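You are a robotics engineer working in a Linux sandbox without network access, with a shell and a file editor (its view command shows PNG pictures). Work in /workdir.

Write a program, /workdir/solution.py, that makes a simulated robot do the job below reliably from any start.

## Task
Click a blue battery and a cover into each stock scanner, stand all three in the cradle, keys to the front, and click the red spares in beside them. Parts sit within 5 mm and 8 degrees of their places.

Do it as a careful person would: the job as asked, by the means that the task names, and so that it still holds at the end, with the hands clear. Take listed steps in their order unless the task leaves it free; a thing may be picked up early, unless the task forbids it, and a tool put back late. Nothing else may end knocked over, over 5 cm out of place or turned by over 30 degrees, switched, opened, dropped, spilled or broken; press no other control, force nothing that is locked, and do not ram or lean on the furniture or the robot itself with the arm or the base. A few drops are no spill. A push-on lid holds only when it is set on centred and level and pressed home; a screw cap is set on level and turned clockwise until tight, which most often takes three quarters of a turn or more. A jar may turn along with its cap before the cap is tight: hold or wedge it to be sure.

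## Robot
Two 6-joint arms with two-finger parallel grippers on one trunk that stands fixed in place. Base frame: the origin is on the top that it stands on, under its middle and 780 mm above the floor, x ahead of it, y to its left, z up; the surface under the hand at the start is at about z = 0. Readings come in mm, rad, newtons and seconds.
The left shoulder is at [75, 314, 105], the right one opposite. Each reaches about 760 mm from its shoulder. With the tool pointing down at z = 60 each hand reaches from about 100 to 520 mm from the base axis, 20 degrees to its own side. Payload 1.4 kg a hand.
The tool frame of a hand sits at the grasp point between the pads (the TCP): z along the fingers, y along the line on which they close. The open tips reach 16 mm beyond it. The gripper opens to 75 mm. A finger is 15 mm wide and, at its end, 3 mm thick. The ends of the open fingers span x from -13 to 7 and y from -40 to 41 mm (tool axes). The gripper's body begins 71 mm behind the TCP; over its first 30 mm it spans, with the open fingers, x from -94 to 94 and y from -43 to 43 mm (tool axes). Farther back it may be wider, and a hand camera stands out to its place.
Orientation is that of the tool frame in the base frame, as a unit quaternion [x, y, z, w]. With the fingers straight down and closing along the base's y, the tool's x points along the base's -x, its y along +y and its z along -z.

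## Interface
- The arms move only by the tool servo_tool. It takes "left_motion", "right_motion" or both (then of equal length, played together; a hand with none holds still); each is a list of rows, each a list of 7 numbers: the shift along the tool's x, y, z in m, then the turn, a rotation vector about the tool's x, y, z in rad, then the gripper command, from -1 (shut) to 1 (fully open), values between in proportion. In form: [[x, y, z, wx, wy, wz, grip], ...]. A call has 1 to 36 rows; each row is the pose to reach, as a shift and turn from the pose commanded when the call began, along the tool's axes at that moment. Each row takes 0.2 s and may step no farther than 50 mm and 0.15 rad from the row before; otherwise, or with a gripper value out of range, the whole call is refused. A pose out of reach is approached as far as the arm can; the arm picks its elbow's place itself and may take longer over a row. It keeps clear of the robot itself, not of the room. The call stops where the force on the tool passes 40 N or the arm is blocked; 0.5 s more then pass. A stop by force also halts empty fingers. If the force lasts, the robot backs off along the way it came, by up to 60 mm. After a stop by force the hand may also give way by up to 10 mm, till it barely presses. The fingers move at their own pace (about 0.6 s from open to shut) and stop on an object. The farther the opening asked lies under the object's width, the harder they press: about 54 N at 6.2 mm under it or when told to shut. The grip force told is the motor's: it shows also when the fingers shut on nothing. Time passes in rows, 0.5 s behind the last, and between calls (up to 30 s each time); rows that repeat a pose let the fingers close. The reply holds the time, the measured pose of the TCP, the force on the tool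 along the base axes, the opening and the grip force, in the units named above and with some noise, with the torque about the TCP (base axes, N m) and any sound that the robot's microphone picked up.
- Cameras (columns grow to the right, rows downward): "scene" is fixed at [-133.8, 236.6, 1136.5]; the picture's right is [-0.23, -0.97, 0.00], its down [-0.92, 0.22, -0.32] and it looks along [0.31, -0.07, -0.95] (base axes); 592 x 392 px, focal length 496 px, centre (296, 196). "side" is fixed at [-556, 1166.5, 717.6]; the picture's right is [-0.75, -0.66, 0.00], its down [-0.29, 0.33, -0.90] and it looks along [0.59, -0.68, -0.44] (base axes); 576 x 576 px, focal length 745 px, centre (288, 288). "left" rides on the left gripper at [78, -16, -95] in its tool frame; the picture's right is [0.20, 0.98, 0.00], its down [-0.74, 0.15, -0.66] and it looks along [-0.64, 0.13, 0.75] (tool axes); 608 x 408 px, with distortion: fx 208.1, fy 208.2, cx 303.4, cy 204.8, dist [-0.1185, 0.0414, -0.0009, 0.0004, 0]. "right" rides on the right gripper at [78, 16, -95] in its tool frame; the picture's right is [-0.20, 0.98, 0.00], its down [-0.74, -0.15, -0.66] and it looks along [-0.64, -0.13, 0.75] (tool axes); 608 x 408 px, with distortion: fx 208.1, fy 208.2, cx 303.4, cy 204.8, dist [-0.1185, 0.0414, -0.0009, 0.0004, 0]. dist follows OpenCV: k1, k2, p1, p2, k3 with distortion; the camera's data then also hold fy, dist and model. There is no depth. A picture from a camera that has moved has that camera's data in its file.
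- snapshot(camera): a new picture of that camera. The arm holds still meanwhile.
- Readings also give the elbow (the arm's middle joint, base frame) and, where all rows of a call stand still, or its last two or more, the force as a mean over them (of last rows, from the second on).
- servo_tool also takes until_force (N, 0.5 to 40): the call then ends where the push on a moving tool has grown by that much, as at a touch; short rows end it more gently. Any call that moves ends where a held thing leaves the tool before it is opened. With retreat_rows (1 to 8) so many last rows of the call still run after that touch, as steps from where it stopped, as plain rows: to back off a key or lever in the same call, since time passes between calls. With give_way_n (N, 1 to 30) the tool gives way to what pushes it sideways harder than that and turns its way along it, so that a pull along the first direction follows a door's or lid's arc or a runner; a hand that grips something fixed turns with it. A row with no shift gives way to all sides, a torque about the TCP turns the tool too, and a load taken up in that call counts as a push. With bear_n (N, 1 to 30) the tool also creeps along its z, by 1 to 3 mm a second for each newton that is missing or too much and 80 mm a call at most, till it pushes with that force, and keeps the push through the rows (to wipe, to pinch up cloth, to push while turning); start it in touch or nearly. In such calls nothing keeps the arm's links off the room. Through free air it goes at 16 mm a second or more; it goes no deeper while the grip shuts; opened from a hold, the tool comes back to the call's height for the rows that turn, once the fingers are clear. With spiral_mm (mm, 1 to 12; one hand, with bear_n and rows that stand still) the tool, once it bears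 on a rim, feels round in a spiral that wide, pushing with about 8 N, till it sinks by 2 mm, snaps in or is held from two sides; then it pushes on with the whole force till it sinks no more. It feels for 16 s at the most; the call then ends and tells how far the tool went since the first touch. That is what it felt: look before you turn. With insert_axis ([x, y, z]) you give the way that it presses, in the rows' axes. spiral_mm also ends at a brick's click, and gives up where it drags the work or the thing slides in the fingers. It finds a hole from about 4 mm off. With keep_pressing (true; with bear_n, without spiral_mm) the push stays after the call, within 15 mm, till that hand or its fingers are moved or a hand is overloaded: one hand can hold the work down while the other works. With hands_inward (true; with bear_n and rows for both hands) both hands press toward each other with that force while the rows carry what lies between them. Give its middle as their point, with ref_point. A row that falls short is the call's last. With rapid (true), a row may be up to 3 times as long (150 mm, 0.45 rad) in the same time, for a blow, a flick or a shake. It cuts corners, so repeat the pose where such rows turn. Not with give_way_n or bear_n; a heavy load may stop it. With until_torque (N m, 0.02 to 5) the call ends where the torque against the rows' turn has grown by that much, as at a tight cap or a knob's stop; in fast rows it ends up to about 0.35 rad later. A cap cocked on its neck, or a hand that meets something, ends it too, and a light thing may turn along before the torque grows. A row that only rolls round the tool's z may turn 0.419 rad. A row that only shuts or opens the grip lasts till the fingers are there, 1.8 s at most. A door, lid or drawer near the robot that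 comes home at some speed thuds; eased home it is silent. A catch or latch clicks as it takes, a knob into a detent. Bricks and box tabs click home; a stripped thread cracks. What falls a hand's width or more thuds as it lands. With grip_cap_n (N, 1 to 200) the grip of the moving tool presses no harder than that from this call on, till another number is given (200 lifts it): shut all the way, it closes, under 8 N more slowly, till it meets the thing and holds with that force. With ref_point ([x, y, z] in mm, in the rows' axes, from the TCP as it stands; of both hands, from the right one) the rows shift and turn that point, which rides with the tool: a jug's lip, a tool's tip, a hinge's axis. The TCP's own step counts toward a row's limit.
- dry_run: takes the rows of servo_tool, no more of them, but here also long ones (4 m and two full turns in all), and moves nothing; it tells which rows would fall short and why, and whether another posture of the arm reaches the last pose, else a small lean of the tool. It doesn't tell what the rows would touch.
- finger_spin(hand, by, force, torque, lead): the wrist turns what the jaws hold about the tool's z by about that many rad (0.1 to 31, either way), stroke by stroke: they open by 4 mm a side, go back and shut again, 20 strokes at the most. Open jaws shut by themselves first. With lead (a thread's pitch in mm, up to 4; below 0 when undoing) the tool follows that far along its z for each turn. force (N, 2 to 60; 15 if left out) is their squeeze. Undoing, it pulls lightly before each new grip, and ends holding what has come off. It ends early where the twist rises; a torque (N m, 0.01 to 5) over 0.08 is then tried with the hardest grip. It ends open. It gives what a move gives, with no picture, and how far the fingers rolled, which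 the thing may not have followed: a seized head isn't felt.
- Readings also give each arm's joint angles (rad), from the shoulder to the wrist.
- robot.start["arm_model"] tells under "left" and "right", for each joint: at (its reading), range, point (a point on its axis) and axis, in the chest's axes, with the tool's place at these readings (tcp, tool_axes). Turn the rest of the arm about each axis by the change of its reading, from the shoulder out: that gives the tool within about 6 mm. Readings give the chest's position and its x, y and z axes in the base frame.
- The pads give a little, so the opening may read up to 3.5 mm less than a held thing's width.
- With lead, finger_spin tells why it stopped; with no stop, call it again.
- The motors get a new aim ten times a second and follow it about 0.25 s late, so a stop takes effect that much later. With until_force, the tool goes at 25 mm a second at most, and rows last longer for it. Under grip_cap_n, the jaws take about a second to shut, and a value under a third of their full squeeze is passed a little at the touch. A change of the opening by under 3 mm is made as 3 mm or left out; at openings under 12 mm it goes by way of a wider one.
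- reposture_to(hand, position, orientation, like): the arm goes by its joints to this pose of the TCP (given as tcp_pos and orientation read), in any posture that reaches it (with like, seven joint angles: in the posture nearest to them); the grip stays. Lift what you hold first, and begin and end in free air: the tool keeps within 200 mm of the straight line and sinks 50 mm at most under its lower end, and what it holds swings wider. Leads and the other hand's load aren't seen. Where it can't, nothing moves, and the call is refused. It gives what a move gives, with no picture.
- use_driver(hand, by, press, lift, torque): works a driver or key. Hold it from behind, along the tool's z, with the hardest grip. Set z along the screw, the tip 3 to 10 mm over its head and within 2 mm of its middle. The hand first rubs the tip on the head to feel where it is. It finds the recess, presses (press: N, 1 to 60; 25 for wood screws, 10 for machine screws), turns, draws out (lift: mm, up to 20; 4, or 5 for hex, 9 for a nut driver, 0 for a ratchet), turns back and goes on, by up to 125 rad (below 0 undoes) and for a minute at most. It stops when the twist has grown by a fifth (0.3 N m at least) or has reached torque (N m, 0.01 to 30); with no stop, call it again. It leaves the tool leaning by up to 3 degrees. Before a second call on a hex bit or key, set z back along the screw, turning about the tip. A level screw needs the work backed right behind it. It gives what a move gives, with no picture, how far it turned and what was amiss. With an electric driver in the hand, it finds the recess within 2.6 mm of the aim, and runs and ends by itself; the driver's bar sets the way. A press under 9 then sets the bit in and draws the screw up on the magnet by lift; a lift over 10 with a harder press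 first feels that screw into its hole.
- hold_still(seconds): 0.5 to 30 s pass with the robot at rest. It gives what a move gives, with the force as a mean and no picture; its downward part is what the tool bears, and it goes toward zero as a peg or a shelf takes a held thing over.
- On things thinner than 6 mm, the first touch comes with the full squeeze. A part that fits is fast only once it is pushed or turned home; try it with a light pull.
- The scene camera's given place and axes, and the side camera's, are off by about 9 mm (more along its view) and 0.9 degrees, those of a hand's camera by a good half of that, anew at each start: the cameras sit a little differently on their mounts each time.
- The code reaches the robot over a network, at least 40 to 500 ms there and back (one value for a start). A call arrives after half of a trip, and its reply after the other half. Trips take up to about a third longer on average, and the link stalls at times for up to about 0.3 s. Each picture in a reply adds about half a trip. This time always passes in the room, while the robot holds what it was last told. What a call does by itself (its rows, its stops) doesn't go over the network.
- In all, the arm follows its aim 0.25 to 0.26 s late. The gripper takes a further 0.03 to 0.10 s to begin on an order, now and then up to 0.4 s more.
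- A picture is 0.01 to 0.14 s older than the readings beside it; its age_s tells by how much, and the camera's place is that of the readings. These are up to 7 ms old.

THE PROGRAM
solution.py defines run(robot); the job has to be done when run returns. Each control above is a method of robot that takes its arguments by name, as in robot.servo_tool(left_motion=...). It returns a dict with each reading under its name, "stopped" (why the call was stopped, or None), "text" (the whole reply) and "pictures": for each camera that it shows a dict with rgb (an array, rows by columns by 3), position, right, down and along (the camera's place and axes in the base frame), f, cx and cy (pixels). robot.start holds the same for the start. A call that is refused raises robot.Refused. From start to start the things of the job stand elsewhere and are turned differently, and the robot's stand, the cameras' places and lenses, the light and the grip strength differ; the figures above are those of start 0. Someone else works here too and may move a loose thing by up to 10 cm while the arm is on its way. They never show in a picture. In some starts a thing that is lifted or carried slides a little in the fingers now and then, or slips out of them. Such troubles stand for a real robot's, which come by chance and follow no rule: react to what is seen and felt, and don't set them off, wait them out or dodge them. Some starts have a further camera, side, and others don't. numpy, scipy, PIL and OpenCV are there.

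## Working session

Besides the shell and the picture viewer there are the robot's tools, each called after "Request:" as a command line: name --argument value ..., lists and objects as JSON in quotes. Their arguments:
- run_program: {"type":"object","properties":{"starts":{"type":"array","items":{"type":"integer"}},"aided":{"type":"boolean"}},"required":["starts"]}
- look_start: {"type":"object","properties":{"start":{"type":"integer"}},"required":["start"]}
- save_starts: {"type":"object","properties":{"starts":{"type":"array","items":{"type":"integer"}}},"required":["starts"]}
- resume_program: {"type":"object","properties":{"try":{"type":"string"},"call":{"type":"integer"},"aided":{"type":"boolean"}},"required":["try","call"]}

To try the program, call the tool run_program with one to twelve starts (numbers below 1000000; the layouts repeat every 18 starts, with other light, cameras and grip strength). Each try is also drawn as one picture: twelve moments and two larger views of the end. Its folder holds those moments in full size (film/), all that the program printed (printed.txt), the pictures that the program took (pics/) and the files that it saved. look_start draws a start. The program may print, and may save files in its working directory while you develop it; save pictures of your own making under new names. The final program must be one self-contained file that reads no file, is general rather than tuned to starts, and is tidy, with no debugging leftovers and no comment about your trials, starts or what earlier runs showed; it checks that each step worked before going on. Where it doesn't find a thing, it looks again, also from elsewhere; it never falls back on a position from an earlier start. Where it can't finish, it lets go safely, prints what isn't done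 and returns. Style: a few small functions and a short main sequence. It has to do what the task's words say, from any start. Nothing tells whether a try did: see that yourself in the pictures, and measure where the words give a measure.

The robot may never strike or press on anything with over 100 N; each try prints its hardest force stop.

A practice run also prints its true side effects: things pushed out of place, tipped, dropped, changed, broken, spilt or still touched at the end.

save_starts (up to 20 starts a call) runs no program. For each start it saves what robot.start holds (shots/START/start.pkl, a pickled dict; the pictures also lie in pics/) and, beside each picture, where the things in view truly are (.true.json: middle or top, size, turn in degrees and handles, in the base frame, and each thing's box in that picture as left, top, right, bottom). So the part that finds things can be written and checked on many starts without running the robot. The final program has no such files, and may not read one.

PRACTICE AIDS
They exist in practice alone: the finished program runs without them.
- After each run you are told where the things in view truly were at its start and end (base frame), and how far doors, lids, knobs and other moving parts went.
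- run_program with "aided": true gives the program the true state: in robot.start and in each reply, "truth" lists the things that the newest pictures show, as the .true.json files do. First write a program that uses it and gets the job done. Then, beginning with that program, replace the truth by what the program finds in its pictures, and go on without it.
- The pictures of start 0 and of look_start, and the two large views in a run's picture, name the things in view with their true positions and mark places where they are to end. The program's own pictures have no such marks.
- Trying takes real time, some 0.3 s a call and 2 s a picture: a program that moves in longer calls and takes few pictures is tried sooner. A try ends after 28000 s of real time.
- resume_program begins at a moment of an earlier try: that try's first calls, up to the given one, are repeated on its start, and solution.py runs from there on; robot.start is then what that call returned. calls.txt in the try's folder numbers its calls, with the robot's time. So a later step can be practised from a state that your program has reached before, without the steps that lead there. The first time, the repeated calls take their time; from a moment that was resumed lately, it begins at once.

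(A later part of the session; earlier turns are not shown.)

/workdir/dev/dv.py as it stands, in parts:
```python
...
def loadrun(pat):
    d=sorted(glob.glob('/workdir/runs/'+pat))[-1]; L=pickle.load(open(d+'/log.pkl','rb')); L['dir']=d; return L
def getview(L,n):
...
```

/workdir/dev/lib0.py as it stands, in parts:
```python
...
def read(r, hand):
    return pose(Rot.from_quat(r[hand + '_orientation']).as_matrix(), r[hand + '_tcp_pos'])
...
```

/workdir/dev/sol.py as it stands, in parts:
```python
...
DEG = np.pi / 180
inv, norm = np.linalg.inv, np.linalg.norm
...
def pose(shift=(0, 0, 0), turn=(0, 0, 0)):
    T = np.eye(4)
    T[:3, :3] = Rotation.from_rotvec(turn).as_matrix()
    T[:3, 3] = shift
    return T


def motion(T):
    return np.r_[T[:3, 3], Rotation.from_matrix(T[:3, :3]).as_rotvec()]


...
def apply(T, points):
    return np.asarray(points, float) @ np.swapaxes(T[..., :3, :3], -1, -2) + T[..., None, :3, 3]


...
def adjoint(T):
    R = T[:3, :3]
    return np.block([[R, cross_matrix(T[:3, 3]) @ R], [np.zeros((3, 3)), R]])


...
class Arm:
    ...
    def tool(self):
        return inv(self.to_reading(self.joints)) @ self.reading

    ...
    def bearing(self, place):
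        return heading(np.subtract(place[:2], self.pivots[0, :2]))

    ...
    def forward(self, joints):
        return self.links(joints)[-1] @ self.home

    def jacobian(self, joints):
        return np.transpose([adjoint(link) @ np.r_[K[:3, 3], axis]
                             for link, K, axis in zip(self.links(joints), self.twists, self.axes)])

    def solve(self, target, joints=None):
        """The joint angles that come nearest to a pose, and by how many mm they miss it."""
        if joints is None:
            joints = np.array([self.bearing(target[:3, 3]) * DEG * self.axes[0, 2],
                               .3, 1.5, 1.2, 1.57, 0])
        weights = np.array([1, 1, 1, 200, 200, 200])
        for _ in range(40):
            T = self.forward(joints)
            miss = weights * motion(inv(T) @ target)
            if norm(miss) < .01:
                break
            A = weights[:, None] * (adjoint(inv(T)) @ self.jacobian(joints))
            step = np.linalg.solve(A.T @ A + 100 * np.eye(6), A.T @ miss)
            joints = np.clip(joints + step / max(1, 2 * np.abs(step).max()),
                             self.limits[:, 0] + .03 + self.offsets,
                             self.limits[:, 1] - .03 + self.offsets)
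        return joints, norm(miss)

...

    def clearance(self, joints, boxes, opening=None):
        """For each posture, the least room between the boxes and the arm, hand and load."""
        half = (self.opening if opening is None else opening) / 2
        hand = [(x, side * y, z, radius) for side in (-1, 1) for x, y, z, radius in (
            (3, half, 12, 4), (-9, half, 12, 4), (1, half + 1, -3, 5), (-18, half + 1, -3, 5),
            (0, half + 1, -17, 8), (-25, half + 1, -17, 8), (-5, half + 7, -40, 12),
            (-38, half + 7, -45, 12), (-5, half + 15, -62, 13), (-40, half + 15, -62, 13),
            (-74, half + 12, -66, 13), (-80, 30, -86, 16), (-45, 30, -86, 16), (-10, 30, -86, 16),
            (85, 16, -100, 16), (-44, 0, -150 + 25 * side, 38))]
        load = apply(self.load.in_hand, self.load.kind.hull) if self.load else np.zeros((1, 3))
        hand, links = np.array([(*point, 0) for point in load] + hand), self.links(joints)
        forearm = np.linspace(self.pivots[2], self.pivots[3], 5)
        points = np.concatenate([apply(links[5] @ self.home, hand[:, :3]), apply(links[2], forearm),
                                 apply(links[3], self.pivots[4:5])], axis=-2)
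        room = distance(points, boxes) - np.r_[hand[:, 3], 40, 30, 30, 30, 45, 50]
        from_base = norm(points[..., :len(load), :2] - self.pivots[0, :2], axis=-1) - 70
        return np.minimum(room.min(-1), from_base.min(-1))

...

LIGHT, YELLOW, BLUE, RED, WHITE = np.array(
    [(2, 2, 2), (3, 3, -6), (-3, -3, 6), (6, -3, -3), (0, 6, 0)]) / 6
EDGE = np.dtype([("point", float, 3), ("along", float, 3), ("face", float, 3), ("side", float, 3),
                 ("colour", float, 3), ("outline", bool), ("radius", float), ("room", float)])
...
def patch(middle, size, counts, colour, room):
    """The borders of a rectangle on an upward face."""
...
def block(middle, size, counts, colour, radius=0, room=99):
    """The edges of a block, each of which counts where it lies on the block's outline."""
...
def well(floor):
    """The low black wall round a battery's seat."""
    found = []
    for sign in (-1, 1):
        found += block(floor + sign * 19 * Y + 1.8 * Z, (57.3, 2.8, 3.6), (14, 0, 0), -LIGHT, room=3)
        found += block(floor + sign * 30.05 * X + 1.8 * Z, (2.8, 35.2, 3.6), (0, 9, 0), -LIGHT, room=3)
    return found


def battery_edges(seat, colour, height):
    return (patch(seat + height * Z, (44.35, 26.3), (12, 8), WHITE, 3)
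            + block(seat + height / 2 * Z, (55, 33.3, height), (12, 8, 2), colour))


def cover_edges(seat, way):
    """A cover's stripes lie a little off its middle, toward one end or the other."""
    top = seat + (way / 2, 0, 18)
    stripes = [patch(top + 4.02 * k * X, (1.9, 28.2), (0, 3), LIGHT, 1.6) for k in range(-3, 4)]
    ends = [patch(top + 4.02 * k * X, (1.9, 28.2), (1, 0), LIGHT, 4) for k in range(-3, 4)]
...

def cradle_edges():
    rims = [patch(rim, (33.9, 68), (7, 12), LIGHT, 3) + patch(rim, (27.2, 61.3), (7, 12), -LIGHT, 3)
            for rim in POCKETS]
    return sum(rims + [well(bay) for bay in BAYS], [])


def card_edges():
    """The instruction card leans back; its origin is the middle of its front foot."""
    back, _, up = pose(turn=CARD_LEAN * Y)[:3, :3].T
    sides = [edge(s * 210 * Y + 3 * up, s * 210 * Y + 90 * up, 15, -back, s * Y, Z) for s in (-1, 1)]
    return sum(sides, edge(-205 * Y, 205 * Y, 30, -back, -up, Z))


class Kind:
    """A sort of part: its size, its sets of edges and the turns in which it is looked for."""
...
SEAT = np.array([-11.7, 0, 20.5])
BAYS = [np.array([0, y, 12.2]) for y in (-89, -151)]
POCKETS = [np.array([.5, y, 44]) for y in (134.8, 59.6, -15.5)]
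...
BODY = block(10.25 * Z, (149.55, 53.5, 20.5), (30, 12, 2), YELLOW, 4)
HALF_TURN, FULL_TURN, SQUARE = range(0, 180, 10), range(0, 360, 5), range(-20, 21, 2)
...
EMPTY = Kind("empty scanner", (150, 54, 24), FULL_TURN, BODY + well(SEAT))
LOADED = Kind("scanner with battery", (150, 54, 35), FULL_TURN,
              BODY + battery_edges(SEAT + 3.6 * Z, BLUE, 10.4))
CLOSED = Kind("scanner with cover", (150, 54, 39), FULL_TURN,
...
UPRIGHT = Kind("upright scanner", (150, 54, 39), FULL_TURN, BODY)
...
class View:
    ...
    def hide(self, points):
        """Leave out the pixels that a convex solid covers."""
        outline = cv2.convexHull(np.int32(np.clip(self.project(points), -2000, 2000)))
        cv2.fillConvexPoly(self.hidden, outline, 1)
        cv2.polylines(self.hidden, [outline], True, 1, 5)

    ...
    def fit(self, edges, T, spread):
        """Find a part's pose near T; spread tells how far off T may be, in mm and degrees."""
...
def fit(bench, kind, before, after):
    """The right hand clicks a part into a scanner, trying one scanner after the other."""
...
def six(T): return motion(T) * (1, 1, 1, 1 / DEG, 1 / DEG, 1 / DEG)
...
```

View /tmp/a.png

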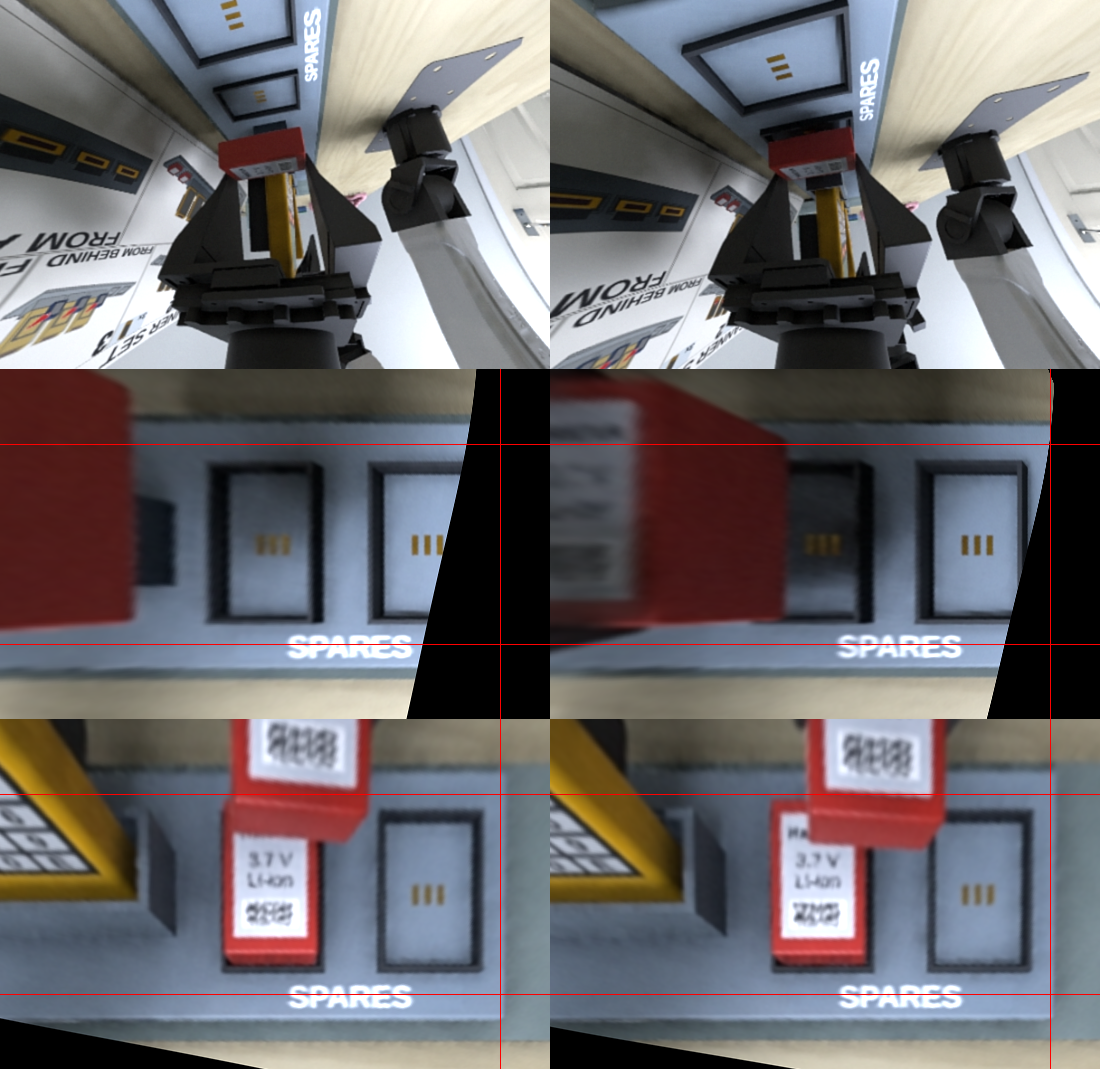

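```bash
cd /workdir/dev; python3 - <<'E'
p=open('src/p1.py').read()
old=p[p.index("    def solve(self"):p.index("    def clearance(self")]
p=p.replace(old,'''    def solve(self, target, joints=None, reserve=.03):
        """The joint angles that come nearest to a pose, and by how many mm they miss it."""
        if joints is None:
            joints = np.array([self.bearing(target[:3, 3]) * DEG * self.axes[0, 2],
                               .3, 1.5, 1.2, 1.57, 0])
        weights = np.array([1, 1, 1, 200, 200, 200])
        low, high = (self.limits + (reserve, -reserve)).T + self.offsets
        for _ in range(30):
            T = self.forward(joints)
            miss = weights * motion(inv(T) @ target)
            if norm(miss) < .01:
                break
            A = weights[:, None] * (adjoint(inv(T)) @ self.jacobian(joints))
            step = np.linalg.solve(A.T @ A + 100 * np.eye(6), A.T @ miss)
            A = A * np.where(step > 0, joints < high, joints > low)
            step = np.linalg.solve(A.T @ A + 100 * np.eye(6), A.T @ miss)
            joints = np.clip(joints + step / max(1, 2 * np.abs(step).max()), low, high)
        return joints, norm(miss)

    def room(self, target, boxes, opening):
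        """The clearance at a pose; far below zero unless the pose is well within reach."""
        joints, miss = self.solve(target, reserve=.09)
        return self.clearance(joints, boxes, opening) if miss < 1 else -99

''')
open('src/p1.py','w').write(p)

p=open('src/p2.py').read()
p=p.replace('''def battery_edges(seat, colour, height):
    return (patch(seat + height * Z, (44.35, 26.3), (12, 8), WHITE, 3)
            + block(seat + height / 2 * Z, (55, 33.3, height), (12, 8, 2), colour))
''','''def battery_edges(seat, colour, height):
    return (patch(seat + height * Z, (44.35, 26.3), (12, 8), WHITE, 3)
            + block(seat + height / 2 * Z, (55, 33.3, height), (12, 8, 2), colour))


def filled_well(floor, colour, height):
    return (battery_edges(floor + WALL * Z, colour, height - WALL)
            + block(floor + WALL / 2 * Z, (62.9, 40.8, WALL), (12, 8, 0), -LIGHT, room=3))
''')
p=p.replace('''        found += block(floor + sign * 19 * Y + 1.8 * Z, (57.3, 2.8, 3.6), (14, 0, 0), -LIGHT, room=3)
        found += block(floor + sign * 30.05 * X + 1.8 * Z, (2.8, 35.2, 3.6), (0, 9, 0), -LIGHT, room=3)
''','''        for place, size, counts in ((19 * Y, (57.3, 2.8, WALL), (14, 0, 0)),
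                                    (30.05 * X, (2.8, 35.2, WALL), (0, 9, 0))):
            found += block(floor + sign * place + WALL / 2 * Z, size, counts, -LIGHT, room=3)
''')
old=p[p.index("def cradle_edges"):p.index("def card_edges")]
p=p.replace(old,'''def cradle_edges(*spares):
    """spares are the numbers of the bays that are filled."""
    found = block(6 * Z, (100, 364, 12), (12, 40, 0), STEEL)
    for rim in POCKETS:
        found += patch(rim, (33.9, 68), (7, 12), LIGHT, 3) + patch(rim, (27.2, 61.3), (7, 12), -LIGHT, 3)
    for k, bay in enumerate(BAYS):
        contacts = [patch(bay + y * Y, (8, 3), (2, 1), YELLOW, 2) for y in (-5, 0, 5)]
        found += filled_well(bay, RED, 19) if k in spares else sum(contacts, well(bay))
    return found


''')
p=p.replace('''LIGHT, YELLOW, BLUE, RED, WHITE = np.array(
    [(2, 2, 2), (3, 3, -6), (-3, -3, 6), (6, -3, -3), (0, 6, 0)]) / 6''','''LIGHT, YELLOW, BLUE, RED, WHITE, STEEL = np.array(
    [(2, 2, 2), (3, 3, -6), (-3, -3, 6), (6, -3, -3), (0, 6, 0), (0, -9, 9)]) / 6
WALL = 3.6''')
p=p.replace('''LOADED = Kind("scanner with battery", (150, 54, 35), FULL_TURN,
              BODY + battery_edges(SEAT + 3.6 * Z, BLUE, 10.4))''','''LOADED = Kind("scanner with battery", (150, 54, 35), FULL_TURN, BODY + filled_well(SEAT, BLUE, 14))''')
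open('src/p2.py','w').write(p)
E
cat > t31.py <<'E'
# cradle model variants on logged pictures: relative position of the held spare against the truth
from dv import *
import sol,sys
L=loadrun('021_start4')
def kindof(v): return getattr(sol,v[1])
def prep(n):
    v=getview(L,n); st=L['states'][n]; h=st['hands'][v.side=='right']; C=v.tool@v.mount
    load=st['parts'][h['load'][1]] if h['load'] else None
    if load: v.hide(apply(inv(v.mount)@load['in_hand'],kindof(load['kind']).hull))
    for p in st['parts']:
        if p['kind'][1]=='UPRIGHT' and p['done']: v.hide(apply(inv(C)@p['pose'],UPRIGHT.hull))
    return v,C,load,st
V={n:prep(n) for n in (496,499,504,528,534,540,553,555)}
for wall in (3.6,4.3,5):
  for plate in (0,1):
    sol.WALL=wall; print('wall',wall,'plate',plate)
    for n,(v,C,load,st) in V.items():
        e=np.array(sol.cradle_edges(*([0] if n>510 else [])),EDGE)
        if not plate: e=e[np.abs(e['colour']-STEEL).sum(1)>.01]
        t=min((t for t in v.truth if 'spare' in t['name']),key=lambda t:-t['centre'][2]); 
        true=np.array(t['centre'])-(243,270,8)
        held=inv(v.mount)@load['in_hand']@pose(9.5*Z)
        cr=next(p for p in L['states'][496]['parts'] if p['kind'][1]=='CRADLE')
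        T,cov,share=v.fit(e,inv(C)@cr['pose'],(3,3,3,1,1,1))
        rel=inv(T)@held
        print('  ',n,'%.2f'%share,'err',rel[:3,3]-true,'rot',six(rel)[3:5],t['tilt'],'sd',np.sqrt(np.diag(adjoint(inv(rel))@cov@adjoint(inv(rel)).T))[:3])
E
python3 t31.py
```

```text
wall 3.6 plate 0
   496 0.75 err [ 0.61  0.53 -0.69] rot [ 0.48 -0.46] 1 sd [0.22 0.13 0.14]
   499 0.65 err [ 0.36  0.69 -0.33] rot [-0.35  0.38] 2 sd [0.11 0.08 0.1 ]
   504 0.67 err [ 0.14 -0.77  0.32] rot [-0.11 -0.1 ] 1 sd [0.12 0.09 0.12]
   528 0.88 err [ 0.24 -0.61 -1.19] rot [ 9.9  -5.73] 12 sd [0.23 0.17 0.36]
   534 0.69 err [-0.4  -1.39  0.36] rot [-0.56  0.5 ] 1 sd [0.2  0.16 0.48]
   540 0.69 err [-0.36 -1.6  -0.35] rot [0.23 1.39] 1 sd [0.16 0.09 0.4 ]
   553 0.85 err [-0.54 -1.54 -0.18] rot [ 9.04 -4.1 ] 10 sd [0.27 0.22 0.34]
   555 0.70 err [-0.16 -1.14  0.53] rot [0.53 0.81] 1 sd [0.19 0.16 0.38]
wall 3.6 plate 1
   496 0.75 err [0.6  0.05 0.12] rot [ 0.05 -0.41] 1 sd [0.21 0.14 0.13]
   499 0.63 err [ 0.39 -0.08  0.48] rot [-0.93  0.63] 2 sd [0.13 0.08 0.1 ]
   504 0.66 err [ 0.05 -0.96  0.6 ] rot [-0.06 -0.12] 1 sd [0.1  0.07 0.1 ]
   528 0.72 err [ 0.96 -0.35 -1.64] rot [ 9.81 -4.62] 12 sd [0.2  0.14 0.29]
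   534 0.63 err [-0.2  -1.42  0.01] rot [-0.34  0.72] 1 sd [0.14 0.13 0.28]
   540 0.65 err [-0.31 -1.64 -0.36] rot [0.36 1.62] 1 sd [0.11 0.08 0.22]
   553 0.78 err [ 0.17 -1.49 -0.31] rot [ 9.19 -3.  ] 10 sd [0.22 0.2  0.32]
   555 0.67 err [ 0.09 -1.19  0.18] rot [0.78 1.3 ] 1 sd [0.13 0.12 0.25]
wall 4.3 plate 0
   496 0.82 err [ 0.48 -0.29  0.08] rot [ 0.57 -0.55] 1 sd [0.21 0.14 0.13]
   499 0.71 err [ 0.25 -0.19  0.37] rot [-0.45  0.2 ] 2 sd [0.12 0.08 0.1 ]
   504 0.65 err [ 0.15 -0.57  0.13] rot [ 0.32 -0.15] 1 sd [0.11 0.08 0.11]
   528 0.88 err [ 0.04 -0.71 -0.68] rot [10.03 -5.84] 12 sd [0.22 0.17 0.35]
   534 0.69 err [-0.36 -1.38  0.7 ] rot [-0.74  0.67] 1 sd [0.2  0.17 0.43]
   540 0.71 err [-0.31 -1.6  -0.3 ] rot [0.2  1.49] 1 sd [0.16 0.09 0.4 ]
   553 0.85 err [-0.56 -1.49  0.02] rot [ 8.98 -4.07] 10 sd [0.25 0.21 0.32]
   555 0.70 err [-0.08 -1.14  0.62] rot [0.49 0.95] 1 sd [0.19 0.16 0.36]
wall 4.3 plate 1
   496 0.83 err [ 0.54 -0.42  0.32] rot [ 0.39 -0.47] 1 sd [0.2  0.12 0.12]
   499 0.73 err [ 0.28 -0.32  0.55] rot [-0.61  0.48] 2 sd [0.11 0.07 0.09]
   504 0.65 err [ 0.06 -0.88  0.43] rot [ 0.03 -0.17] 1 sd [0.1  0.07 0.1 ]
   528 0.75 err [ 0.62 -0.53 -1.  ] rot [10.01 -4.94] 12 sd [0.2  0.16 0.33]
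   534 0.65 err [-0.1  -1.42 -0.05] rot [-0.29  0.75] 1 sd [0.14 0.13 0.28]
   540 0.65 err [-0.24 -1.63 -0.35] rot [0.33 1.59] 1 sd [0.11 0.08 0.22]
   553 0.81 err [ 0.03 -1.49 -0.03] rot [ 9.18 -3.15] 10 sd [0.22 0.2  0.31]
   555 0.67 err [ 0.15 -1.16  0.22] rot [0.72 1.28] 1 sd [0.13 0.12 0.25]
wall 5 plate 0
   496 0.80 err [0.56 0.01 0.31] rot [ 0.14 -0.48] 1 sd [0.22 0.13 0.13]
   499 0.69 err [ 0.41 -0.27  0.58] rot [-0.81  0.56] 2 sd [0.12 0.08 0.1 ]
   504 0.65 err [ 0.12 -0.9   0.5 ] rot [ 0.01 -0.02] 1 sd [0.11 0.07 0.11]
   528 0.88 err [-0.09 -0.78 -0.18] rot [10.13 -5.88] 12 sd [0.22 0.18 0.36]
   534 0.69 err [-0.28 -1.34  0.75] rot [-0.84  0.76] 1 sd [0.2  0.17 0.4 ]
   540 0.71 err [-0.32 -1.6  -0.31] rot [0.21 1.44] 1 sd [0.17 0.09 0.41]
   553 0.85 err [-0.64 -1.39  0.2 ] rot [ 8.86 -4.15] 10 sd [0.25 0.21 0.31]
   555 0.70 err [-0.06 -1.11  0.79] rot [0.37 1.01] 1 sd [0.19 0.16 0.36]
wall 5 plate 1
   496 0.81 err [ 0.57 -0.09  0.44] rot [ 0.14 -0.44] 1 sd [0.2  0.12 0.12]
   499 0.69 err [ 0.39 -0.34  0.69] rot [-0.74  0.65] 2 sd [0.11 0.07 0.09]
   504 0.65 err [ 0.08 -0.98  0.7 ] rot [ 0.09 -0.02] 1 sd [0.09 0.06 0.09]
   528 0.76 err [ 0.46 -0.7  -0.37] rot [10.29 -4.94] 12 sd [0.2  0.17 0.33]
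   534 0.64 err [-0.08 -1.4   0.08] rot [-0.39  0.78] 1 sd [0.15 0.13 0.29]
   540 0.65 err [-0.25 -1.64 -0.35] rot [0.38 1.67] 1 sd [0.11 0.08 0.21]
   553 0.77 err [-0.06 -1.56  0.25] rot [ 9.24 -3.22] 10 sd [0.22 0.2  0.3 ]
   555 0.67 err [ 0.17 -1.15  0.24] rot [0.7  1.26] 1 sd [0.13 0.12 0.25]
```

```bash
cd /workdir; ls dev dev/src; wc -l dev/src/*.py
```

```text
dev:
ba0.py
cov.pkl
dv.py
e1.py
e2.py
errs.pkl
lib0.py
mk.py
mounts.pkl
sol.py
src
src_c2
t1.py
t10.py
t11.py
t12.py
t13.py
t14.py
t15.py
t16.py
t17.py
t18.py
t19.py
t2.py
t20.py
t21.py
t22.py
t23.py
t24.py
t25.py
t26.py
t27.py
t28.py
t29.py
t3.py
t30.py
t31.py
t4.py
t5.py
t6.py
t7.py
t8.py
t9.py
tr.py
vis0.py

dev/src:
p1.py
p2.py
p3.py
p4.py
tail.py
x1.py
x2.py
x3.py
  312 dev/src/p1.py
  297 dev/src/p2.py
  237 dev/src/p3.py
  349 dev/src/p4.py
   96 dev/src/tail.py
  109 dev/src/x1.py
   34 dev/src/x2.py
   30 dev/src/x3.py
 1464 total
```

```bash
cd /workdir/dev; cat src/p1.py
```

```text
"""Fits batteries and covers to the stock scanners, stands them in the cradle, adds the spares.

Lengths are in mm. A pose is a 4x4 matrix; a small motion is a shift and a rotation vector.
A part's own frame has x along its length, z up and the origin in the middle of its underside.
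"""
import functools
import itertools

import cv2
import numpy as np
from scipy.ndimage import gaussian_filter1d, maximum_filter, maximum_filter1d
from scipy.sparse.csgraph import dijkstra
from scipy.spatial.distance import pdist, squareform
from scipy.spatial.transform import Rotation

X, Y, Z = np.eye(3)
DEG = np.pi / 180
inv, norm = np.linalg.inv, np.linalg.norm
RANDOM = np.random.default_rng(0)


class Trouble(Exception):
    """A step did not work out; it may be tried again."""


# ---------------------------------------------------------------- geometry

def pose(shift=(0, 0, 0), turn=(0, 0, 0)):
    T = np.eye(4)
    T[:3, :3] = Rotation.from_rotvec(turn).as_matrix()
    T[:3, 3] = shift
    return T


def motion(T):
    return np.r_[T[:3, 3], Rotation.from_matrix(T[:3, :3]).as_rotvec()]


def moved(T, step):
    return T @ pose(step[:3], step[3:])


def apply(T, points):
    return np.asarray(points, float) @ np.swapaxes(T[..., :3, :3], -1, -2) + T[..., None, :3, 3]


def cross_matrix(v):
    return np.cross(np.eye(3), v)


def adjoint(T):
    R = T[:3, :3]
    return np.block([[R, cross_matrix(T[:3, 3]) @ R], [np.zeros((3, 3)), R]])


def unit(v):
    return v / (norm(v, axis=-1, keepdims=True) + 1e-12)


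def heading(v):
    return np.arctan2(v[1], v[0]) / DEG


def flat(place, yaw=0):
    return pose(place, Z * yaw * DEG)


def hand_pose(place, yaw=0, tilt=0):
    """Fingers down, then raised by tilt toward the heading yaw; the camera is behind them."""
    return flat(place, yaw) @ pose(turn=Y * (180 - tilt) * DEG)


def gap(a, b):
    """Distance in mm and angle in degrees between two poses."""
    step = motion(inv(a) @ b)
    return norm(step[:3]), norm(step[3:]) / DEG


def corners(low, high):
    return np.array(list(itertools.product(*zip(low, high))), float)


def box(T, low, high):
    """An obstacle: the pose of its middle and its half size."""
    return T @ pose(np.add(low, high) / 2), np.subtract(high, low) / 2


def distance(points, boxes):
    """Signed distance of each point from the nearest box."""
    beyond = np.array([np.abs(apply(inv(T), points)) - half for T, half in boxes])
    return (norm(np.maximum(beyond, 0), axis=-1) + np.minimum(beyond.max(-1), 0)).min(0)


# ---------------------------------------------------------------- arms

class Arm:
    """One arm, with a running estimate of how far its joints are from their readings."""

    JOINTS = [0, 1, 3, 4, 5, 6]
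    STEADY_ERROR = np.array([.6, .9, .9, 1.5, 1.8, 1.5]) * DEG
    POSTURE_ERROR = np.array([.3, .3, .3, .5, .6, .5]) * DEG

    def __init__(self, robot, side):
        self.robot, self.side, self.reply = robot, side, robot.start
        model, chest = robot.start["arm_model"][side], np.array(robot.start["chest position"])
        self.zero, self.limits, pivots, axes = (
            np.array(model[key], float)[self.JOINTS] for key in ("at", "range", "point", "axis"))
        self.pivots, self.axes = pivots + chest, unit(axes)
        self.base = pose((*self.pivots[0, :2], 0))
        self.twists = np.zeros((6, 4, 4))
        self.twists[:, :3, :3] = [cross_matrix(axis) for axis in self.axes]
        self.twists[:, :3, 3] = np.cross(self.pivots, self.axes)
        self.home = pose(model["tcp"] + chest,
                         Rotation.from_matrix(np.transpose(model["tool_axes"])).as_rotvec())
        camera = robot.start["pictures"][side]
        axes = np.transpose([camera[key] for key in ("right", "down", "along")])
        self.mount = inv(self.reading) @ pose(camera["position"],
                                              Rotation.from_matrix(axes).as_rotvec())
        self.errors, self.checked_at = np.zeros((2, 6)), self.value("joint angles")
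        self.opening, self.load, self.clicks = 75., None, 0

    def value(self, name):
        return np.array(self.reply[f"{self.side}_{name}"], float)

    @property
    def reading(self):
        return pose(self.value("tcp_pos"), Rotation.from_quat(self.value("orientation")).as_rotvec())

    @property
    def nearness(self):
        """How much of the error found in the last checked posture holds in the present one."""
        return np.exp(-norm(self.value("joint angles") - self.checked_at))

    @property
    def offsets(self):
        return self.errors[0] + self.errors[1] * self.nearness

    @property
    def joints(self):
        return self.value("joint angles")[self.JOINTS] + self.offsets

    @property
    def tool(self):
        return inv(self.to_reading(self.joints)) @ self.reading

    def to_reading(self, joints):
        return self.forward(joints - self.offsets) @ inv(self.forward(joints))

    def bearing(self, place):
        return heading(np.subtract(place[:2], self.pivots[0, :2]))

    def around(self, bearing, radius, height):
        return apply(self.base @ flat(0 * Z, bearing), [(radius, 0, height)])[0]

    def links(self, joints):
        angles = np.moveaxis(joints - self.zero, -1, 0)[..., None, None]
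        turns = [np.eye(4) + np.sin(a) * K + (1 - np.cos(a)) * (K @ K)
                 for a, K in zip(angles, self.twists)]
        return list(itertools.accumulate(turns, np.matmul))

    def forward(self, joints):
        return self.links(joints)[-1] @ self.home

    def jacobian(self, joints):
        return np.transpose([adjoint(link) @ np.r_[K[:3, 3], axis]
                             for link, K, axis in zip(self.links(joints), self.twists, self.axes)])

    def solve(self, target, joints=None, reserve=.03):
        """The joint angles that come nearest to a pose, and by how many mm they miss it."""
        if joints is None:
            joints = np.array([self.bearing(target[:3, 3]) * DEG * self.axes[0, 2],
                               .3, 1.5, 1.2, 1.57, 0])
        weights = np.array([1, 1, 1, 200, 200, 200])
        low, high = (self.limits + (reserve, -reserve)).T + self.offsets
        for _ in range(30):
            T = self.forward(joints)
            miss = weights * motion(inv(T) @ target)
            if norm(miss) < .01:
                break
            A = weights[:, None] * (adjoint(inv(T)) @ self.jacobian(joints))
            step = np.linalg.solve(A.T @ A + 100 * np.eye(6), A.T @ miss)
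            A = A * np.where(step > 0, joints < high, joints > low)
            step = np.linalg.solve(A.T @ A + 100 * np.eye(6), A.T @ miss)
            joints = np.clip(joints + step / max(1, 2 * np.abs(step).max()), low, high)
        return joints, norm(miss)

    def room(self, target, boxes, opening):
        """The clearance at a pose; far below zero unless the pose is well within reach."""
        joints, miss = self.solve(target, reserve=.09)
        return self.clearance(joints, boxes, opening) if miss < 1 else -99

    def clearance(self, joints, boxes, opening=None):
        """For each posture, the least room between the boxes and the arm, hand and load."""
        half = (self.opening if opening is None else opening) / 2
        hand = [(x, side * y, z, radius) for side in (-1, 1) for x, y, z, radius in (
            (3, half, 12, 4), (-9, half, 12, 4), (1, half + 1, -3, 5), (-18, half + 1, -3, 5),
            (0, half + 1, -17, 8), (-25, half + 1, -17, 8), (-5, half + 7, -40, 12),
            (-38, half + 7, -45, 12), (-5, half + 15, -62, 13), (-40, half + 15, -62, 13),
            (-74, half + 12, -66, 13), (-80, 30, -86, 16), (-45, 30, -86, 16), (-10, 30, -86, 16),
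            (85, 16, -100, 16), (-44, 0, -150 + 25 * side, 38))]
        load = apply(self.load.in_hand, self.load.kind.hull) if self.load else np.zeros((1, 3))
        hand, links = np.array([(*point, 0) for point in load] + hand), self.links(joints)
        forearm = np.linspace(self.pivots[2], self.pivots[3], 5)
        points = np.concatenate([apply(links[5] @ self.home, hand[:, :3]), apply(links[2], forearm),
                                 apply(links[3], self.pivots[4:5])], axis=-2)
        room = distance(points, boxes) - np.r_[hand[:, 3], 40, 30, 30, 30, 45, 50]
        from_base = norm(points[..., :len(load), :2] - self.pivots[0, :2], axis=-1) - 70
        return np.minimum(room.min(-1), from_base.min(-1))

    def route(self, goal, boxes, margin=22):
        """A short chain of postures that keeps the margin, or as much as its ends allow."""
        start = self.joints
        nodes, weights = [start, goal], np.array([1, 1, 1, .5, .5, .2])
        ends = [(self.forward(q)[:3, 3], self.clearance(q, boxes)) for q in nodes]
        if ends[1][1] < -4:
            raise Trouble(f"the {self.side} arm has no room where it should go")

        def roomy(postures):
            places = self.forward(postures)[..., :3, 3]
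            allowed = [room - 2 + norm(places - end, axis=-1) / 8 for end, room in ends]
            return np.all(self.clearance(postures, boxes) >= np.minimum(margin, np.min(allowed, 0)))

        @functools.cache
        def free(a, b):
            count = int(norm((nodes[a] - nodes[b]) * weights) * 30) + 3
            return roomy(np.linspace(nodes[a], nodes[b], count))

        def shortest():
            lengths = squareform(pdist(nodes * weights) + .1)
            while (before := dijkstra(lengths, indices=1, return_predecessors=True)[1])[0] >= 0:
                chain = [0]
                while chain[-1] != 1:
                    chain.append(before[chain[-1]])
                blocked = [leg for leg in zip(chain, chain[1:]) if not free(*sorted(leg))]
                if not blocked:
                    return [nodes[k] for k in chain]
                lengths[blocked[0]] = lengths[blocked[0][::-1]] = 0

        if free(0, 1):
            return nodes
        for spread in (0, 20, 40, 60, 90, 120):
            for share, (up, back) in itertools.product(
                    np.linspace(0, 1, 7), ((35, 0), (90, 0), (90, 80), (90, 160), (140, 120))):
                between = start + share * (goal - start)
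                T = self.forward(between) @ flat(0 * Z, RANDOM.normal(0, spread / 2))
                T[:3, 3] += (up * Z - back * unit((T[:3, 3] - self.pivots[0]) * (1, 1, 0))
                             + RANDOM.normal(0, spread, 3) * (1, 1, .4))
                via, _ = self.solve(T, between)
                if roomy(via):
                    nodes.append(via)
            if chain := shortest():
                return chain
        raise Trouble(f"the {self.side} arm has no free way")

    def send(self, steps, **options):
        """Play steps (poses seen from the tool as it stands) and return why they were stopped."""
        grip = self.opening / 37.5 - 1
        rows = [[*map(float, motion(step) * (1e-3, 1e-3, 1e-3, 1, 1, 1)), grip] for step in steps]
        self.reply = self.robot.servo_tool(**{f"{self.side}_motion": rows}, **options)
        self.clicks += "snap" in str(self.reply.get("heard"))
        return self.reply["stopped"]

    def follow(self, readings):
        origin = self.reading
        for first in range(0, len(readings), 35):
            part = readings[first:first + 35]
            stopped = self.send([inv(origin) @ T for T in (*part, part[-1])])
            if stopped:
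                raise Trouble(f"the {self.side} arm was stopped: {stopped}")
            origin = part[-1]

    def travel(self, target, boxes):
        """Go to a pose through free air, or as near to it as the arm can."""
        chain = self.route(self.solve(target)[0], boxes)
        path = np.vstack([np.linspace(a, b, 60) for a, b in zip(chain, chain[1:])])
        poses = self.forward(path - self.offsets)
        rows = np.cumsum([0] + [max(np.divide(gap(a, b), (28, 5.5)))
                                for a, b in zip(poses, poses[1:])])
        eased = (1 - np.cos(np.linspace(0, np.pi, int(rows[-1] * np.pi / 2) + 3)[1:])) / 2
        path = np.transpose([np.interp(eased * rows[-1], rows, angle) for angle in path.T])
        self.follow(list(self.forward(path - self.offsets)))

    def line(self, target, stride=15, **options):
        """Go straight to a pose; returns why the move was stopped, if it was."""
        goal = self.to_reading(self.solve(target, self.joints)[0]) @ target
        step = motion(inv(self.reading) @ goal)
        count = min(35, int(max(norm(step[:3]) / stride, norm(step[3:]) / .08)) + 1)
        return self.send([moved(np.eye(4), step * min(1, k / count))
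                          for k in range(1, count + 2)], **options)

    def settle(self, target, within=1.):
        """Go straight to a pose and take out what friction and sag leave over."""
        for _ in range(5):
            stopped = self.line(target)
            if stopped:
                raise Trouble(f"the {self.side} arm was stopped: {stopped}")
            off, turned = gap(self.tool, target)
            if off < within and turned < .8 * within:
                break

    def shift(self, by, **options):
        return self.line(pose(by) @ self.tool, **options)

    def bear(self, force, rows, **options):
        """Press straight down."""
        down = [float(share) for share in -self.tool[2, :3]]
        return self.send([np.eye(4)] * rows, bear_n=force, insert_axis=down, **options)

    def grip(self, opening):
        self.opening = float(opening)
        self.send([np.eye(4)])
        return float(self.value("width"))
```

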